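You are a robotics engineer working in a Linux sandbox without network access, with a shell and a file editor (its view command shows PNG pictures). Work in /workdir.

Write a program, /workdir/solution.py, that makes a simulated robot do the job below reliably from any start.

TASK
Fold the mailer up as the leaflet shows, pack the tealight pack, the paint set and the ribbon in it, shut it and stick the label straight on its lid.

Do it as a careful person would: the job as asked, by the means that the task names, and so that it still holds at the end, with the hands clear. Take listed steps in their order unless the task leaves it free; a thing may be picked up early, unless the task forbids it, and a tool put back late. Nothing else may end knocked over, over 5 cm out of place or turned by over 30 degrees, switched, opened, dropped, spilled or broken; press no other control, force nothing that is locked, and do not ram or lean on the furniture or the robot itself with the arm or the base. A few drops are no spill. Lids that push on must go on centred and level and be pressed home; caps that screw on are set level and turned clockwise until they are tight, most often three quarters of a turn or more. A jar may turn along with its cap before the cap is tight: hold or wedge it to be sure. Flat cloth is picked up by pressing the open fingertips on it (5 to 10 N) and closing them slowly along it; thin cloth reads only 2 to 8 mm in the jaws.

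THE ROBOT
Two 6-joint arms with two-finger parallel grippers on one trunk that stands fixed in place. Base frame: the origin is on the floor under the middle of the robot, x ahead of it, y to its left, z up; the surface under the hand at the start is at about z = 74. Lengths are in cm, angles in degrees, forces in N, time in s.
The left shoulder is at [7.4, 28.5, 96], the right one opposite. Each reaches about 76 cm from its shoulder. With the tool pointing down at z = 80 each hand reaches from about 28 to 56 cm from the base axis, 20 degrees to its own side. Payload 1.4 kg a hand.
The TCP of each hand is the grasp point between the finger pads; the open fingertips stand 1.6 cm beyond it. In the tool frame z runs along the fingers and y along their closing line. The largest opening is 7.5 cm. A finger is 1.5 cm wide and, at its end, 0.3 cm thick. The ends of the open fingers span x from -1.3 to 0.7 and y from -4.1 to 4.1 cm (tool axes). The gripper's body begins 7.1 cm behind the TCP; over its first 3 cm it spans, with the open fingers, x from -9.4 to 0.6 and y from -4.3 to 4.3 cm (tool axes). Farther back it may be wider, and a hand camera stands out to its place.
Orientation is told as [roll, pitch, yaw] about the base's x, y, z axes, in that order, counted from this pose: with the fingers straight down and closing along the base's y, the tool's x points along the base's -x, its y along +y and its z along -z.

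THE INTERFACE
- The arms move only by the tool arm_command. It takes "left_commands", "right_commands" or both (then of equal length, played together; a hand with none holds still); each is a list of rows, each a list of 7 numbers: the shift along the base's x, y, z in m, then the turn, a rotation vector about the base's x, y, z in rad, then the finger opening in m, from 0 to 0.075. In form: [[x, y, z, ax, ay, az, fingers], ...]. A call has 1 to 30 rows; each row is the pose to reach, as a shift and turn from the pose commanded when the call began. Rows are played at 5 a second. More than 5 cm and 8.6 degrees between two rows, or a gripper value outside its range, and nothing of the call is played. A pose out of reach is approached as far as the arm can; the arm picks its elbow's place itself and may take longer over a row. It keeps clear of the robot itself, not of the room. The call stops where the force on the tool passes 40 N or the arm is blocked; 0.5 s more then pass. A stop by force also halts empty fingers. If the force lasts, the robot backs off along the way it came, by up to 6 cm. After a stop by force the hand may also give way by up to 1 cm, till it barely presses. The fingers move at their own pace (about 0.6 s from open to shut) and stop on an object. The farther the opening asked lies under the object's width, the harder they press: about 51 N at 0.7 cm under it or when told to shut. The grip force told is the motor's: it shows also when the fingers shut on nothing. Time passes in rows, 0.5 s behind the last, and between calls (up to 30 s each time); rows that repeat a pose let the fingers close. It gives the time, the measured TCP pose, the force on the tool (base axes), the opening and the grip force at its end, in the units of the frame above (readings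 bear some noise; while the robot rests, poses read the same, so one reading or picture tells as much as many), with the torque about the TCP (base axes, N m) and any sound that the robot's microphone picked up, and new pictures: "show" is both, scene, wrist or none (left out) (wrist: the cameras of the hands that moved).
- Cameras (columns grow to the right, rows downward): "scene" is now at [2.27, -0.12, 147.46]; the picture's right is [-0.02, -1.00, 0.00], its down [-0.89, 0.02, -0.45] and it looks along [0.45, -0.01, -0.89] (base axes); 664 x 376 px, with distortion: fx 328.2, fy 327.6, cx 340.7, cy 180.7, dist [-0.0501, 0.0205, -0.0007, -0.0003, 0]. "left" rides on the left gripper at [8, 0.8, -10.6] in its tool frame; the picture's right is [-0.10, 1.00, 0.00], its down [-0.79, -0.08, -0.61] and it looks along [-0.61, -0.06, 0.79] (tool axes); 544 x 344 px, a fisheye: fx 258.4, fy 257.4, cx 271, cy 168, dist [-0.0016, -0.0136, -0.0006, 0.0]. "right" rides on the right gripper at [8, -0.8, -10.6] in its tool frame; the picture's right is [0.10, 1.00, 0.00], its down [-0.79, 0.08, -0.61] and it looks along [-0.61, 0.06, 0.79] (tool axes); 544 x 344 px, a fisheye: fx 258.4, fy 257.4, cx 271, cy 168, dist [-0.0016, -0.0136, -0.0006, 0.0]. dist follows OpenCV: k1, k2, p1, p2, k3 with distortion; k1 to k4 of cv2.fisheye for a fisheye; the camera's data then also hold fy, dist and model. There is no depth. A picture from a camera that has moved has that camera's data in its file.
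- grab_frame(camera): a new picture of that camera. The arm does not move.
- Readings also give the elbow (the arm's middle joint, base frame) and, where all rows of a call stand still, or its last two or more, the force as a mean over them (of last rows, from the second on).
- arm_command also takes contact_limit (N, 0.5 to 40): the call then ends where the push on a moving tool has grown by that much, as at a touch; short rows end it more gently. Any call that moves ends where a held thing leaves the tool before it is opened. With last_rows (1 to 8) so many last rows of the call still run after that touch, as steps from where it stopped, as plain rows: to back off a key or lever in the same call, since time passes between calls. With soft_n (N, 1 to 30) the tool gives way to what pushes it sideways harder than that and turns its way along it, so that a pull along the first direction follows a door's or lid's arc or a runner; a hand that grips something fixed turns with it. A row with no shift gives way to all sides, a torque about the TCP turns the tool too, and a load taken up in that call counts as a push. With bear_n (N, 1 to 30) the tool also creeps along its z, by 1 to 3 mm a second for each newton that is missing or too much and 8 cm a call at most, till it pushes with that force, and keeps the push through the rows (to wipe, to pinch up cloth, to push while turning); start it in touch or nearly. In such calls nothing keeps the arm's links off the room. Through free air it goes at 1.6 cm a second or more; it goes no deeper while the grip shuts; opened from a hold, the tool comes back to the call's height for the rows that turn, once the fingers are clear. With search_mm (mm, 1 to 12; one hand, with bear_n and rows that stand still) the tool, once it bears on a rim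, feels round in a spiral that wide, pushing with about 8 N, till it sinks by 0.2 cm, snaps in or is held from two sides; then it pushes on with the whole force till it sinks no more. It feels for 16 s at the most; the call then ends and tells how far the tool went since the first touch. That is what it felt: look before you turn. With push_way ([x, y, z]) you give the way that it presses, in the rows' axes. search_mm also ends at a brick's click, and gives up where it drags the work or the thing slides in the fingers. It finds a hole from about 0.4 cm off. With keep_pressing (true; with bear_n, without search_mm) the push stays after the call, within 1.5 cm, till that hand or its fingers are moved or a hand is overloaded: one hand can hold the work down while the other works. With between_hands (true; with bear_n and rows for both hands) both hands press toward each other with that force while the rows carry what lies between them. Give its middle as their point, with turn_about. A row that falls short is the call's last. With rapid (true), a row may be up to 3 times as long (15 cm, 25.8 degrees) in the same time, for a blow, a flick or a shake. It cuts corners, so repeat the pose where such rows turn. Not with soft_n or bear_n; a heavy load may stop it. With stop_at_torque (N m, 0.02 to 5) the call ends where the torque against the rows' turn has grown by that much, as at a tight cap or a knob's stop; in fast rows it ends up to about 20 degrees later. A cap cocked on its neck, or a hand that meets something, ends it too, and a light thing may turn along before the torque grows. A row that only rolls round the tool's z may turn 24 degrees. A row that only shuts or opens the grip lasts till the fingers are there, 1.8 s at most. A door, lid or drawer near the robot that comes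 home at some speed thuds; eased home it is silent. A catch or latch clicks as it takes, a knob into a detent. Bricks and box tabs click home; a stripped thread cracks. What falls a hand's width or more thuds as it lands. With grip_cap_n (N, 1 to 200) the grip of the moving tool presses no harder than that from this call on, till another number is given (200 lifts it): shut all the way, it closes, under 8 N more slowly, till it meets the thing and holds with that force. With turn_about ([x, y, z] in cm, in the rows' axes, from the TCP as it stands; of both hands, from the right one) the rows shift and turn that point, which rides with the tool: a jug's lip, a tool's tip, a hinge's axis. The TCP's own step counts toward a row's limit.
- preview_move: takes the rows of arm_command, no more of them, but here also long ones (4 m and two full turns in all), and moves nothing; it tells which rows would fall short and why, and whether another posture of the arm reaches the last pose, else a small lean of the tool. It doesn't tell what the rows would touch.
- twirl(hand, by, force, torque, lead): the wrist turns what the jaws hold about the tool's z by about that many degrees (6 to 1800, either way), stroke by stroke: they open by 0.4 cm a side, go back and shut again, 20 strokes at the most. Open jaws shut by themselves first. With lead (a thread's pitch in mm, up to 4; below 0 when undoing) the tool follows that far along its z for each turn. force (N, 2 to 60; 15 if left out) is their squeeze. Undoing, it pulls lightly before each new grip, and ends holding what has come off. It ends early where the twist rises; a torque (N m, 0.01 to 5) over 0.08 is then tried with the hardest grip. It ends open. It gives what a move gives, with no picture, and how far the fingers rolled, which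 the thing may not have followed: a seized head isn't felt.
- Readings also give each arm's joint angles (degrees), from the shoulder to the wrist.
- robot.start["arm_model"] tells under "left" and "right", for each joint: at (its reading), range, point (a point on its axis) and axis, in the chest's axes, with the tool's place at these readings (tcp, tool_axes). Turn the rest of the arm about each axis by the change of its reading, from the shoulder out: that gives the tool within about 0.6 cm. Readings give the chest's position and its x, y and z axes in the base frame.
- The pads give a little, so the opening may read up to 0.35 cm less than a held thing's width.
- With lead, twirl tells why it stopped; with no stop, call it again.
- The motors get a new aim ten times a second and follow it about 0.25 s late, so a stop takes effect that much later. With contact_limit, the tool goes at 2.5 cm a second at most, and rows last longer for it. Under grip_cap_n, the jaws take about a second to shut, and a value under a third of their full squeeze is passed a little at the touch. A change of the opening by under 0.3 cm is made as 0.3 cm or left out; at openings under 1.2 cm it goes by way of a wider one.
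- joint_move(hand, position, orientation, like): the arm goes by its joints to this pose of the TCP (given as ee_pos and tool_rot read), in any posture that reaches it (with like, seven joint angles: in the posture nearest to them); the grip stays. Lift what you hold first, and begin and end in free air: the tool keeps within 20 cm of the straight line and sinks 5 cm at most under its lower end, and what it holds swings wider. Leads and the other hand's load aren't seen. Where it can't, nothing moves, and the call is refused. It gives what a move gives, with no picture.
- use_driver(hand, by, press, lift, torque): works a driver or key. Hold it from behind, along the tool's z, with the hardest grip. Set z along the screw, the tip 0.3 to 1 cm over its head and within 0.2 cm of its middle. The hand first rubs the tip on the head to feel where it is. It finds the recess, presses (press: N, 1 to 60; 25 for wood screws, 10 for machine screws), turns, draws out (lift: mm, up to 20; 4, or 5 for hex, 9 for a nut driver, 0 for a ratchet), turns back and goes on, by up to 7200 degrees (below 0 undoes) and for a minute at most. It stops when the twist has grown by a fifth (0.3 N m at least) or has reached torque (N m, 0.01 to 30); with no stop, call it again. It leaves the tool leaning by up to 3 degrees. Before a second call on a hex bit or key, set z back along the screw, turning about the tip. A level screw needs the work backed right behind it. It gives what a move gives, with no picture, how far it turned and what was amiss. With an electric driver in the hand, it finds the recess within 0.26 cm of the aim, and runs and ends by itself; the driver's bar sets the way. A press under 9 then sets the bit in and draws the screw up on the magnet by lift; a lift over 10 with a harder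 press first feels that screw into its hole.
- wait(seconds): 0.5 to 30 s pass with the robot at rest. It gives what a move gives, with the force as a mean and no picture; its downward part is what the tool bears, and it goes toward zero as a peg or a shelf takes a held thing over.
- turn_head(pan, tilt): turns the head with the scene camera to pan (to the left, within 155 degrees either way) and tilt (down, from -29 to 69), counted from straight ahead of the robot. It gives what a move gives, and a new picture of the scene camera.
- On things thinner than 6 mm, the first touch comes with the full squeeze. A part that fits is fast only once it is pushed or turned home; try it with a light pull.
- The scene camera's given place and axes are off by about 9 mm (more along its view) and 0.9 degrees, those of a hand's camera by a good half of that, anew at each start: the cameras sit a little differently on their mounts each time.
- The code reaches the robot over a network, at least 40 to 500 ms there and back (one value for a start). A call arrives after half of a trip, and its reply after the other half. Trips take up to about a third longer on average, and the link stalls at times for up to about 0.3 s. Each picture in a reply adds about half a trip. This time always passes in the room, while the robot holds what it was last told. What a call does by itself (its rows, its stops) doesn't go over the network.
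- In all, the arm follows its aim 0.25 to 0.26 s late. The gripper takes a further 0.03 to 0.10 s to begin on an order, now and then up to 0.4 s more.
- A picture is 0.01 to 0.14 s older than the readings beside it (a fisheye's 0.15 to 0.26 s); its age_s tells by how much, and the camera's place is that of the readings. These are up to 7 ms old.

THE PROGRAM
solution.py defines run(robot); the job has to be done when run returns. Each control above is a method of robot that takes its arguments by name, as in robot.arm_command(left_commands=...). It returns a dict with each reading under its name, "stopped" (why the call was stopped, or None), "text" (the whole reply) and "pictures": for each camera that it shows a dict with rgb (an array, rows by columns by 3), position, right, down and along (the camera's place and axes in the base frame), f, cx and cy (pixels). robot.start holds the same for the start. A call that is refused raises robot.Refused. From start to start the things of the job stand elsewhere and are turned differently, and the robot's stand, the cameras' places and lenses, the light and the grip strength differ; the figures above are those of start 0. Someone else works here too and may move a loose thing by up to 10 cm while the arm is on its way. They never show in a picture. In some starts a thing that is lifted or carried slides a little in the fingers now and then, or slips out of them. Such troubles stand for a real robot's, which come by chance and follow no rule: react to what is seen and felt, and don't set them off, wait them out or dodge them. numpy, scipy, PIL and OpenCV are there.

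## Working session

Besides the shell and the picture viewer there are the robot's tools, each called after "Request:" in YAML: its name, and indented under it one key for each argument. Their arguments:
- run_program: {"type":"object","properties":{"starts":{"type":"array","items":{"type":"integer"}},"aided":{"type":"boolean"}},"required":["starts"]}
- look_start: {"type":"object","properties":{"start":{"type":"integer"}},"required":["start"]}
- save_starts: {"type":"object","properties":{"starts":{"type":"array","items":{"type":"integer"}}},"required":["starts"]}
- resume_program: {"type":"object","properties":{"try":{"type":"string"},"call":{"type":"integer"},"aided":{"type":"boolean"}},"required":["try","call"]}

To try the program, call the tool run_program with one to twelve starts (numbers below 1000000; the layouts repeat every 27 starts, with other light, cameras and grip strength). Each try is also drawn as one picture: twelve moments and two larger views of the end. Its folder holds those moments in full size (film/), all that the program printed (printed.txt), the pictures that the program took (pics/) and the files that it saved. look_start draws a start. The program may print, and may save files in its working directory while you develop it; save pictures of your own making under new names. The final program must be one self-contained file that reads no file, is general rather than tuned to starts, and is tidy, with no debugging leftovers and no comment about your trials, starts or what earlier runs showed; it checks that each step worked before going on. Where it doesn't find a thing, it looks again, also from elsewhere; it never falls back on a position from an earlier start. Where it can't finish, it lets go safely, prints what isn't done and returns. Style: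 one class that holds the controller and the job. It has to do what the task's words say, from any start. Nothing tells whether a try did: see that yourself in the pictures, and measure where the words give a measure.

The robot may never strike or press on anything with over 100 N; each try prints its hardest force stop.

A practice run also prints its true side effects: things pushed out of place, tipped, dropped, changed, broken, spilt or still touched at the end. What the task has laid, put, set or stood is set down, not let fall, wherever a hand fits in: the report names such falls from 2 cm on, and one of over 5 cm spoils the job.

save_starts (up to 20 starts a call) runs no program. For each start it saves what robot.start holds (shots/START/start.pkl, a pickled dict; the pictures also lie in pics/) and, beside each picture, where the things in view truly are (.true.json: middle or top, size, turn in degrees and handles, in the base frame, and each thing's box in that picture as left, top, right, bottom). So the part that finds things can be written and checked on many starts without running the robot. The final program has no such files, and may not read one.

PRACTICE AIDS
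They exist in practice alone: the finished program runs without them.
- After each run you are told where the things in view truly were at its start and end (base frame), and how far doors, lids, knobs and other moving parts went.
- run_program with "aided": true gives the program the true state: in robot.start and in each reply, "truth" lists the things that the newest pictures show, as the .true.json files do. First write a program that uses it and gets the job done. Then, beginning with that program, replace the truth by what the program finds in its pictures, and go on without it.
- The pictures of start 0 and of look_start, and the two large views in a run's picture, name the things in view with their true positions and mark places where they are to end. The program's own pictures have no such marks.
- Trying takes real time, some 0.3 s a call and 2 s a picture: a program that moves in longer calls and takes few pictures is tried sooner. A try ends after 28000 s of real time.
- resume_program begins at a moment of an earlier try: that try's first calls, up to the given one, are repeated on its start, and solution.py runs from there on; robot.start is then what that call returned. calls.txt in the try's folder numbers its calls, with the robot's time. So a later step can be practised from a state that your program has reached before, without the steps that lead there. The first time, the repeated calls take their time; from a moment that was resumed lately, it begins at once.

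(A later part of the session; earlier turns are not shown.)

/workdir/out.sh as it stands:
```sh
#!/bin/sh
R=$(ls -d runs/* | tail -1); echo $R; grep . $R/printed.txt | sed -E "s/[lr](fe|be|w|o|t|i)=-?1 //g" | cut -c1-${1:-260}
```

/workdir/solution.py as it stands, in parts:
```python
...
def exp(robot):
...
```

View /workdir/view/a.png

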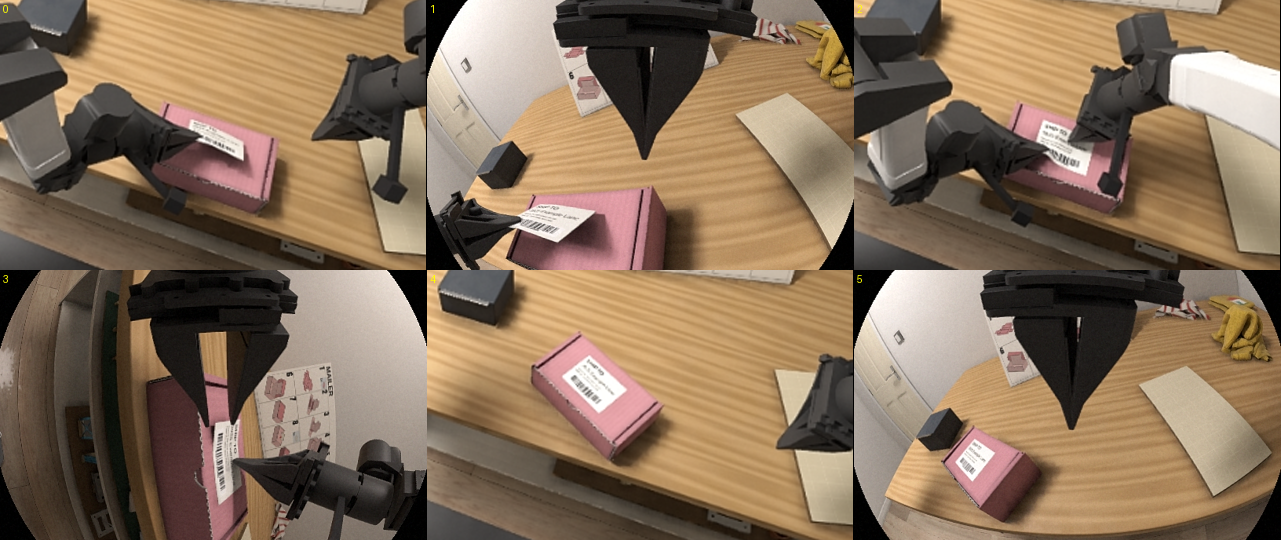

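```bash
cd /workdir && for r in 017 018 020 022 023; do d=$(ls -d runs/${r}_*); echo "== $d"; grep . $d/printed.txt | grep -v squeeze | sed -E "s/[lr](fe|be|w|o|t|i)=-?1 //g" | cut -c1-150 | head -18; done; sed -n '/^def exp(robot)/,/^def /p' runs/023_start5/solution.py | cut -c1-300 | head -20
```

```text
== runs/017_start5
[26] above:  | 42.6 -3.6 74.1 -86.0 0 | R[-8.84,-3.5,3.4] F[-1,-1,0] g7.5
[27] down:  | 42.6 -3.6 74.1 -86.0 0 | R[-8.55,-3.38,0.51] F[-1,-1,1] g7.5
[28] press:  | 42.6 -3.6 74.2 -86.0 0 | R[-9.29,-3.89,-0.12] F[-1,1,19] g7.5
[29] shut:  | 42.5 -3.6 74.2 -86.0 0 | R[-8.93,-3.88,-0.12] F[0,0,18] g6.5
9.9
0.0 [0.04, -0.11, 0.02]
[31] top: F=9 | 42.5 -3.6 74.2 -86.0 0 | R[-6.83,-3.76,1.06] F[1,1,16] g2.9
[33] open: F=9 | 42.5 -3.6 74.2 -86.0 0 | R[-8.4,-3.64,2.74] F[1,0,11] g7.4
[36] up: F=9 | 42.6 -3.6 74.2 -86.0 0 | R[-7.6,-3.33,6.46] F[-1,-1,-1] g7.5
CHECKPOINT lifted call 36 t 92.3
== runs/018_start5
[39] above: F=9 | 42.6 -3.6 74.2 -86.0 0 | R[-8.63,-3.46,3.43] F[1,1,-1] g7.5
[40] down: F=9 | 42.6 -3.6 74.2 -86.0 0 | R[-8.56,-3.38,0.6] F[0,-1,0] g7.5
[41] press: F=9 | 42.6 -3.6 74.2 -86.0 0 | R[-9.35,-4.0,-0.16] F[0,0,19] g7.5
[42] shut: F=9 | 42.5 -3.6 74.2 -86.0 0 | R[-8.9,-4.0,-0.16] F[0,-1,19] g6.4
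[43] wait: F=9 | 42.5 -3.6 74.2 -86.0 0 | R[-8.91,-4.0,-0.16] F[0,1,19] g6.4
[44] a3: F=15 | 42.5 -3.6 74.2 -86.0 0 | R[-8.5,-3.97,0.25] F[-4,-1,19] g6.4
[45] a9: F=21 | 42.5 -3.6 74.1 -86.0 0 | R[-8.45,-4.01,0.65] F[-3,0,17] g6.2
[46] a15: F=28 | 42.5 -3.6 74.1 -86.0 0 | R[-8.29,-3.98,0.99] F[-3,-1,18] g6.2
[47] a21: F=34 | 42.5 -3.6 74.1 -86.0 0 | R[-8.12,-3.98,1.31] F[-4,-1,18] g6.2
[48] a27: F=39 | 42.6 -3.6 74.1 -85.0 0 | R[-8.03,-3.97,1.58] F[-4,-1,18] g5.9
[49] a33: F=44 | 42.6 -3.6 74.1 -85.0 0 | R[-7.84,-3.94,1.82] F[-5,-2,19] g5.9
[50] a38: F=50 | 42.6 -3.6 74.1 -85.0 0 | R[-7.64,-3.94,2.04] F[-4,0,19] g5.9
[51] top: F=50 | 42.6 -3.6 74.1 -85.0 0 | R[-7.64,-3.94,2.04] F[-4,0,19] g5.9
[53] open: F=23 | 42.6 -3.6 74.2 -85.0 0 | R[-8.21,-3.86,2.75] F[-3,-1,10] g7.4
[56] up: F=23 | 42.6 -3.6 74.2 -85.0 0 | R[-7.55,-3.37,6.34] F[-1,0,0] g7.5
CHECKPOINT lifted call 56 t 125.3
== runs/020_start5
[59] above: F=23 | 42.6 -3.6 74.2 -85.0 0 | R[-11.67,-3.96,5.36] F[0,0,0] g5.2
[61] down: F=23 | 42.6 -3.6 74.2 -85.0 0 | R[-8.39,-3.96,2.24] F[0,0,-1] g5.2
[62] shut: F=40 | 43.4 -3.4 74.1 -87.0 0 | R[-8.15,-3.84,2.66] F[-2,0,3] g0.4
[63] shut: F=40 | 43.4 -3.4 74.1 -87.0 0 | R[-8.15,-3.84,2.66] F[-2,0,3] g0.4
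[64] a95: F=92 | 43.5 -3.4 74.1 -86.0 0 | R[-4.51,-3.98,4.35] F[0,-1,9] g0.3
[65] wait: F=92 | 43.5 -3.4 74.1 -86.0 0 | R[-4.47,-3.94,4.36] F[-1,0,10] g0.3
[66] back: F=48 | 43.6 -3.2 74.2 -86.0 0 | R[-7.39,-3.81,3.26] F[-2,0,4] g0.3
[68] open: F=48 | 43.7 -3.2 74.2 -86.0 0 | R[-7.58,-3.94,3.0] F[0,-1,1] g3.5
[69] free: F=48 | 43.7 -3.2 74.2 -86.0 0 | R[-7.9,-4.07,2.58] F[0,-1,0] g3.5
[70] wait: F=48 | 43.7 -3.2 74.2 -86.0 0 | R[-7.95,-4.06,2.56] F[0,0,1] g3.5
[72] a120: F=115 | 43.5 -3.1 74.1 -87.0 0 | R[-3.05,-4.15,3.92] F[-1,-1,8] g0.3
[73] back: F=62 | 43.4 -3.0 74.2 -86.0 0 | R[-6.76,-3.88,3.8] F[1,1,1] g0.3
[75] open: F=62 | 43.4 -3.0 74.2 -86.0 0 | R[-6.9,-4.02,3.67] F[0,-1,0] g3.5
[76] free: F=62 | 43.4 -3.0 74.2 -86.0 0 | R[-7.02,-3.91,3.65] F[0,1,1] g3.5
[77] wait: F=62 | 43.4 -3.0 74.2 -86.0 0 | R[-7.12,-3.89,3.58] F[0,2,0] g3.5
[80] up: F=62 | 43.4 -3.0 74.2 -86.0 0 | R[-10.21,-3.87,9.24] F[0,1,-1] g3.5
CHECKPOINT pinched call 80 t 216.4
== runs/022_start5
[85] hold: F=61 | 43.4 -3.0 74.1 -86.0 0 | R[-9.52,-2.53,3.64] F[0,-1,2] g0.0
[87] a135: F=62 | 43.4 -3.0 74.1 -86.0 0 | R[-0.45,-3.2,4.44] F[0,0,0] g0.0
[88] back: F=52 | 43.4 -3.0 74.1 -86.0 0 | R[-8.39,-2.46,4.42] F[1,1,0] g0.0
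[90] a150: F=52 | 43.4 -3.0 74.1 -86.0 0 | R[-1.24,-3.54,2.35] F[-2,0,1] g0.0
[91] back: F=51 | 43.4 -3.0 74.1 -86.0 0 | R[-8.42,-2.38,4.33] F[0,1,-1] g0.0
[93] a165: F=51 | 43.4 -3.0 74.1 -86.0 0 | R[-2.27,-3.9,0.46] F[-1,0,1] g0.0
[94] back: F=51 | 43.4 -3.0 74.1 -86.0 0 | R[-8.49,-2.54,4.4] F[1,1,0] g0.0
, 0, -18]))); j.snap('a%d' % top, 'right')
    ~~~~~~^^^^^^^^^^^^^^^^^^^^^^^^^^^^^^^^^^^^^^^^^^^^^^^^^^^^^^^^^^^^^^^^^^^^^^^^^^^^^^^^^^^^^^^^^^^^^^^^^^^^^^^^^^^^^^^^^^^
  File "solution.py", line 165, in move
    return self.play({hand: poses + poses[-1:] * rest for hand, poses in rows.items()}, **options)
           ~~~~~~~~~^^^^^^^^^^^^^^^^^^^^^^^^^^^^^^^^^^^^^^^^^^^^^^^^^^^^^^^^^^^^^^^^^^^^^^^^^^^^^^
  File "solution.py", line 181, in play
    raise Failed(f"{self.reply['stopped']} {[l for l in self.reply['text'].splitlines() if 'short' in l]}")
<run_path>.Failed: stopped in row 26 (left hand): the arm was blocked (hand on something outside); the commanded pose is now the measured one []
== runs/023_start5
[85] hold: F=62 | 43.4 -3.0 74.1 -86.0 0 | R[-9.1,-2.52,3.19] F[-1,-1,0] g0.0
[90] a135: F=125 | 43.4 -3.0 74.1 -86.0 0 | R[-3.25,-2.42,3.58] F[-4,0,2] g0.0
[91] back: F=69 | 43.4 -3.0 74.1 -86.0 0 | R[-8.29,-2.5,3.65] F[1,1,0] g0.0
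[98] a155: F=142 lfe=-14 rfe=-14 | 43.4 -3.0 74.1 -86.0 0 | R[-2.42,-2.52,2.69] F[-7,-3,9] g0.0
[99] back: F=80 | 43.4 -3.0 74.1 -86.0 0 | R[-7.81,-2.49,4.0] F[2,0,0] g0.0
[107] a178: F=158 lfe=-69 rfe=-69 | 43.7 -2.9 74.1 -85.0 0 | R[-1.36,-2.37,1.61] F[-15,-10,22] g0.0
[108] back: F=89 lfe=-34 rfe=-34 | 43.7 -2.9 74.1 -85.0 0 | R[-7.29,-2.44,4.21] F[1,1,0] g0.0
[111] end: F=89 lfe=-34 rfe=-34 | 43.7 -2.9 74.1 -85.0 0 | R[-7.29,-2.44,4.21] F[1,1,0] g0.0
CHECKPOINT flat call 111 t 260.4
[115] low70: B=1 F=76 lfe=-34 rfe=-33 | 43.7 -2.9 74.2 -85.0 1 | R[-6.04,-2.53,5.23] F[4,-1,0] g0.0
[116] back: F=80 lfe=-34 rfe=-33 | 43.7 -2.9 74.1 -85.0 0 | R[-3.62,-2.39,4.85] F[-1,0,0] g0.0
[120] low50: B=2 F=71 lfe=-34 rfe=-33 | 43.7 -2.9 74.3 -85.0 2 | R[-6.67,-2.47,5.16] F[6,-3,4] g0.0
[121] back: F=80 lfe=-33 rfe=-33 | 43.6 -2.9 74.1 -85.0 0 | R[-3.58,-2.38,4.77] F[-2,-1,0] g0.0
[127] low30: F=27 lfe=-2 rfe=-2 | 43.0 -2.7 74.1 -88.0 0 | R[-10.65,-2.25,2.85] F[0,0,1] g0.0
[128] back: F=56 lfe=-8 rfe=-8 | 43.0 -2.7 74.1 -88.0 0 | R[-3.64,-2.39,4.92] F[0,-1,0] g0.0
[135] low10: F=14 | 43.0 -2.7 74.1 -88.0 0 | R[-10.24,-2.19,1.48] F[2,1,2] g0.0
[136] back: F=44 lfe=-5 rfe=-5 | 43.0 -2.7 74.1 -88.0 0 | R[-3.61,-2.42,4.87] F[-1,-1,0] g0.0
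[142] a90: F=86 lfe=-14 rfe=-14 | 43.0 -2.7 74.1 -88.0 0 | R[-6.46,-2.44,4.38] F[-2,-1,-1] g0.0
def exp(robot):
    j = Dev(robot, '/workdir/st/pinched.pkl'); j.show = ['right']
    j.box = j.box + [0.8, 0.6, 0]
    v = -3; Y = np.array([0, 1., 0]); C = np.array([-5.62, v, .15])
    pm = lambda a: (np.array([-cos(a), 0, sin(a)]), np.array([sin(a), 0, cos(a)]))
    def pose(a, r=4.2, off=-.4, M=0, **k):
        p, m = pm(a); R = j.F([np.interp(a, [60, 120], [.6, .3]), .45, -1], -Y)
        tip = j.at(C + p * r + m * off) - .65 * R[:, 0]
        return dict(tip=tip, rot=R, push=j.V(m * M / r), **k)
    j.move(right=[pose(55, 10, grip=0), pose(55, off=-1)], left=[dict(tip=j.at([3.5, 12, 12]), rot=j.F([.1, -.5, -1], [0, 1, 0]), grip=0), dict(tip=j.at([3.5, 4, 2]))])
    j.move(left=dict(tip=j.at([3.5, 4, .6]))); j.move(left=dict(push=j.V([-1, -2, -18]))); j.snap('hold', 'scene', 'right')
    def sweep(f, angles, tag):
        for a in angles:
            j.move(right=f(a)); j.servo('right')
        j.move(right={}); j.tell('%s%d' % (tag, a)); j.arms['right'].bias *= 0
    for top in (135, 155, 178):
        sweep(pose, [*range(90, top, 15), top], 'a')
        j.move(right=[pose(a) for a in range(top, 59, -15)]); j.tell('back')
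    j.snap('end', 'scene', 'right', 'left')
    j.save('flat')
```

```bash
cd /workdir && for r in 024 032 033 038 040; do d=$(ls -d runs/${r}_*); echo "== $d"; python3 - $d <<'EOF'
import sys,re
s=open(sys.argv[1]+'/solution.py').read(); i=s.rindex('def exp(robot)'); print('\n'.join(l[:330] for l in s[i:].splitlines()[:16] if l.startswith(' ')))
EOF
done; grep . runs/033_start5/printed.txt | cut -c1-170 | head -20
```

```text
== runs/024_start5
    j = Fold(robot, '/workdir/st/pinched.pkl'); j.locate(); j.tell('start')
    hold = lambda a, **k: j.pinch_pose('F', 'left', 6, 30, a, **k)
    j.move(right=dict(tip=j.at([-8, -22, 16]), rot=j.lean('right', 90, 25, 0), grip=0), left=[hold(61, r=-8, grip=3), hold(61, r=-1)])
    j.settle('left')
    j.move(left=[hold(61), dict(grip=0, rows=2)], rest=3, grip_cap_n=200); j.tell('pinch')
    j.move(left=[hold(61, P=8), hold(75, P=10, M=25), hold(90, P=10, M=28)], rest=2); j.locate(); j.snap('up')
    R = j.lean('right', 90, 25, 0)
    ear = lambda e, f=0, r=3: j.poke('rfe', -5.62 - r, -9.45 - 3.5, {'F': 90, 'rfe': e}, R, force=f)
    j.move(right=[ear(-20, r=9), ear(-20)]); j.tell('before')
    for part in (range(0, 91, 15), range(105, 151, 15), [170]):
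        j.move(right=[ear(e, 2) for e in part], rest=2); j.tell('ear%d' % part[-1])
    j.move(right=[ear(135), ear(100), ear(80), ear(80, r=10)]); j.locate(); j.snap('ear', 'scene', 'right')
    j.save('ear1')
    up = lambda w, dz: {**w, 'tip': w['tip'] + [0, 0, dz]}
    j.move(left=[hold(75, P=5), hold(58), up(hold(55), 3)], right=dict(tip=j.at([17.5, -22, 10]), rot=j.lean('right', 0, 45, 12))); j.snap('lift')
== runs/032_start5
    j = Fold(robot, '/workdir/st/ears.pkl'); j.show = ['right']; j.locate()
    out = lambda w, d: {**w, 'tip': w['tip'] - d * w['rot'][:, 2], 'push': [0, 0, 0]}
    wing = lambda b, p=1: j.poke('L', 5.62 + 7, -7.5, {'B': b}, j.lean('right', -10, 60, 0), gap=.7, force=p * 3, grip=0)
    j.move(right=[{**out(wing(55), 10), 'free': 1}, wing(55, 0)]); j.snap('behind')
    for top in (80, 92, 100):
        j.move(right=[wing(b) for b in range(70, top, 10)] + [wing(top)], rest=2); j.snap('push%d' % top)
        j.move(right=[wing(b, 0) for b in (75, 55)], rest=2); j.snap('free')
    j.reply = j.robot.wait(seconds=10); j.snap('wait')
== runs/033_start5
    j = Fold(robot, '/workdir/st/B.pkl'); j.show = ['right']; j.locate()
    j.box = np.array([41.2, -.3, -1.5])
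    hold = lambda a, **k: j.pinch_pose('F', 'left', 6, 30, a, **k)
    out = lambda w, d: {**w, 'tip': w['tip'] - d * w['rot'][:, 2], 'push': [0, 0, 0]}
    def wall(b, f, d=5.3):
        I = lambda *v: np.interp(b, [60, 90, 120, 150, 165], v)
        return j.poke('B', 5.62 + d, -5, {'B': b}, j.lean('right', 0, I(62, 58, 50, 35, 25), 0), gap=I(1, .8, .5, .3, .2), force=f, grip=0)
    j.move(right=[{**out(j.lidpush('right', 55), 10), 'free': 1}, j.lidpush('right', 55, 0)]); j.snap('behind')
    j.move(right=[j.lidpush('right', b) for b in (70, 85, 100)], left=[hold(a, P=10, M=18) for a in (85, 80, 75)]); j.tell('100')
    j.move(right=[wall(b, b / 20) for b in (115, 130, 140)], left=[hold(a, P=8, M=5) for a in (65, 58, 55)]); j.snap('140')
    for b, f in ((150, 12), (158, 16), (163, 20), (168, 24)):
        j.move(right=wall(b, f), rest=3); j.snap('p%d' % b)
        if j.ang('B') > 159: break
    j.move(right=[wall(b, (b - 80) / 15) for b in (150, 135, 120, 105)] + [j.lidpush('right', b, 0) for b in (85, 65)], left=[hold(a, P=10, M=m) for a, m in ((55, 5), (58, 5), (65, 10), (75, 14), (85, 18), (90, 18))]); j.tell('back')
    j.move(right=out(j.lidpush('right', 65), 10)); j.snap('end'); j.locate(); j.save('B2')
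== runs/038_start5
    j = Fold(robot, '/workdir/st/squeezed.pkl'); j.show = ['right']; j.locate()
    def T(tag): j.snap(tag, 'right'); print(j.reply['right_grip_force'], [l for l in j.reply['text'].splitlines() if not l.split(':')[0] in j.reply][:4])
    print(j.reply['right_grip_force'])
    P = lambda z, g, f=0, v=-9.5: dict(tip=j.at([0, v, z]), rot=j.lean('right', 0, 0, 22), grip=g, push=[0, 0, -f], step=.7)
    for z in (2.2, 1.2):
        j.move(right=P(3, 3.6), rest=2); j.move(right=P(z, 3.8, 4), rest=2); T('low')
        j.move(right=P(z, 0, 3), rest=4, grip_cap_n=200); T('squeeze'); j.save('sq%d' % z)
    j.move(right=P(1.2, 4), rest=3); T('open')
== runs/040_start5
    j = Fold(robot, '/workdir/st/box.pkl'); j.locate(); j.show = ['left']
    def T(tag):
        j.snap(tag, 'left'); print('   ', j.ang('lt'), j.ang('li'), j.ang('lo'), j.reply['left_grip_force'], j.robot.truth and j.ang('B'))
    top = lambda z, P: {**j.wall_hold('left', z, P), 'tip': j.at([0, 9.3, z]), 'rot': j.lean('left', 0, 0, 20)}
    j.move(left=[j.wall_hold('left', 7.5, 0, g=3), top(7.5, 0)], rest=3); j.settle('left'); T('above')
    for P in (5, 10, 16):
        j.move(left=top(6.6, P), rest=3); T('press%d' % P)
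    j.move(left=[top(7.5, 0), j.wall_hold('left', 7.5, 0, g=3), j.wall_hold('left', 1.2, 0, g=3)], rest=2); T('in')
    j.move(left=j.wall_hold('left', 1.2, 2), rest=4); T('squeeze')
    j.move(left=j.wall_hold('left', .6, 0, g=3), rest=2); j.move(left=j.wall_hold('left', .6, 2), rest=4); T('squeeze low')
    j.move(left=j.wall_hold('left', 1.2, 0, g=3), rest=2); T('open'); j.save('box2')
[122] behind: B=79 F=89 lbe=-1 lfe=1 lo=1 lt=1 rbe=-3 rw=8 T=-1 | 41.5 -0.3 74.1 -92.0 0 | R[11.94,-6.93,7.8] F[0,0,1] g0.0
[123] 100: B=106 F=76 lfe=1 lw=1 lo=1 rbe=-3 rfe=92 rw=9 ro=3 | 41.3 -0.4 74.2 -93.0 1 | R[3.78,-6.4,8.54] F[3,0,0] g0.0
[125] 140: B=139 F=56 lfe=1 lw=1 L=-1 rbe=-7 rfe=92 rw=9 ro=5 | 41.3 -0.4 74.1 -93.0 0 | R[1.05,-5.23,4.2] F[3,-1,6] g0.0
[127] p150: B=144 F=55 lfe=1 lw=1 L=-8 rbe=-17 rfe=92 rw=9 ro=8 | 41.3 -0.4 74.1 -93.0 0 | R[0.6,-5.28,3.63] F[6,-3,12] g0.0
[129] p158: B=148 F=55 lfe=1 lw=1 L=-12 rbe=-26 rfe=92 rw=9 ro=8 | 41.3 -0.4 74.1 -93.0 0 | R[0.26,-5.32,3.15] F[5,-2,17] g0.0
[131] p163: B=151 F=55 lfe=1 lw=1 L=-16 rbe=-35 rfe=92 rw=9 ro=8 | 41.3 -0.4 74.1 -93.0 0 | R[-0.04,-5.42,2.69] F[4,-3,24] g0.0
[133] p168: B=157 F=55 lfe=1 lw=1 L=-26 rbe=-56 rfe=92 rw=2 ro=8 | 41.3 -0.4 74.1 -93.0 0 | R[-0.26,-5.45,2.14] F[6,-3,26] g0.0
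[134] back: B=92 F=90 lbe=-34 lfe=1 lt=1 L=-13 rbe=-34 rw=7 T=-1 | 41.4 -0.4 74.1 -93.0 0 | R[10.43,-6.87,8.26] F[-2,1,0] g0.0
[136] end: B=92 F=90 lbe=-34 lfe=1 lw=1 lt=1 rbe=-34 rw=7 | 41.4 -0.4 74.1 -93.0 0 | R[9.99,-16.41,11.85] F[-1,1,0] g0.0
CHECKPOINT B2 call 136 t 309.5
```

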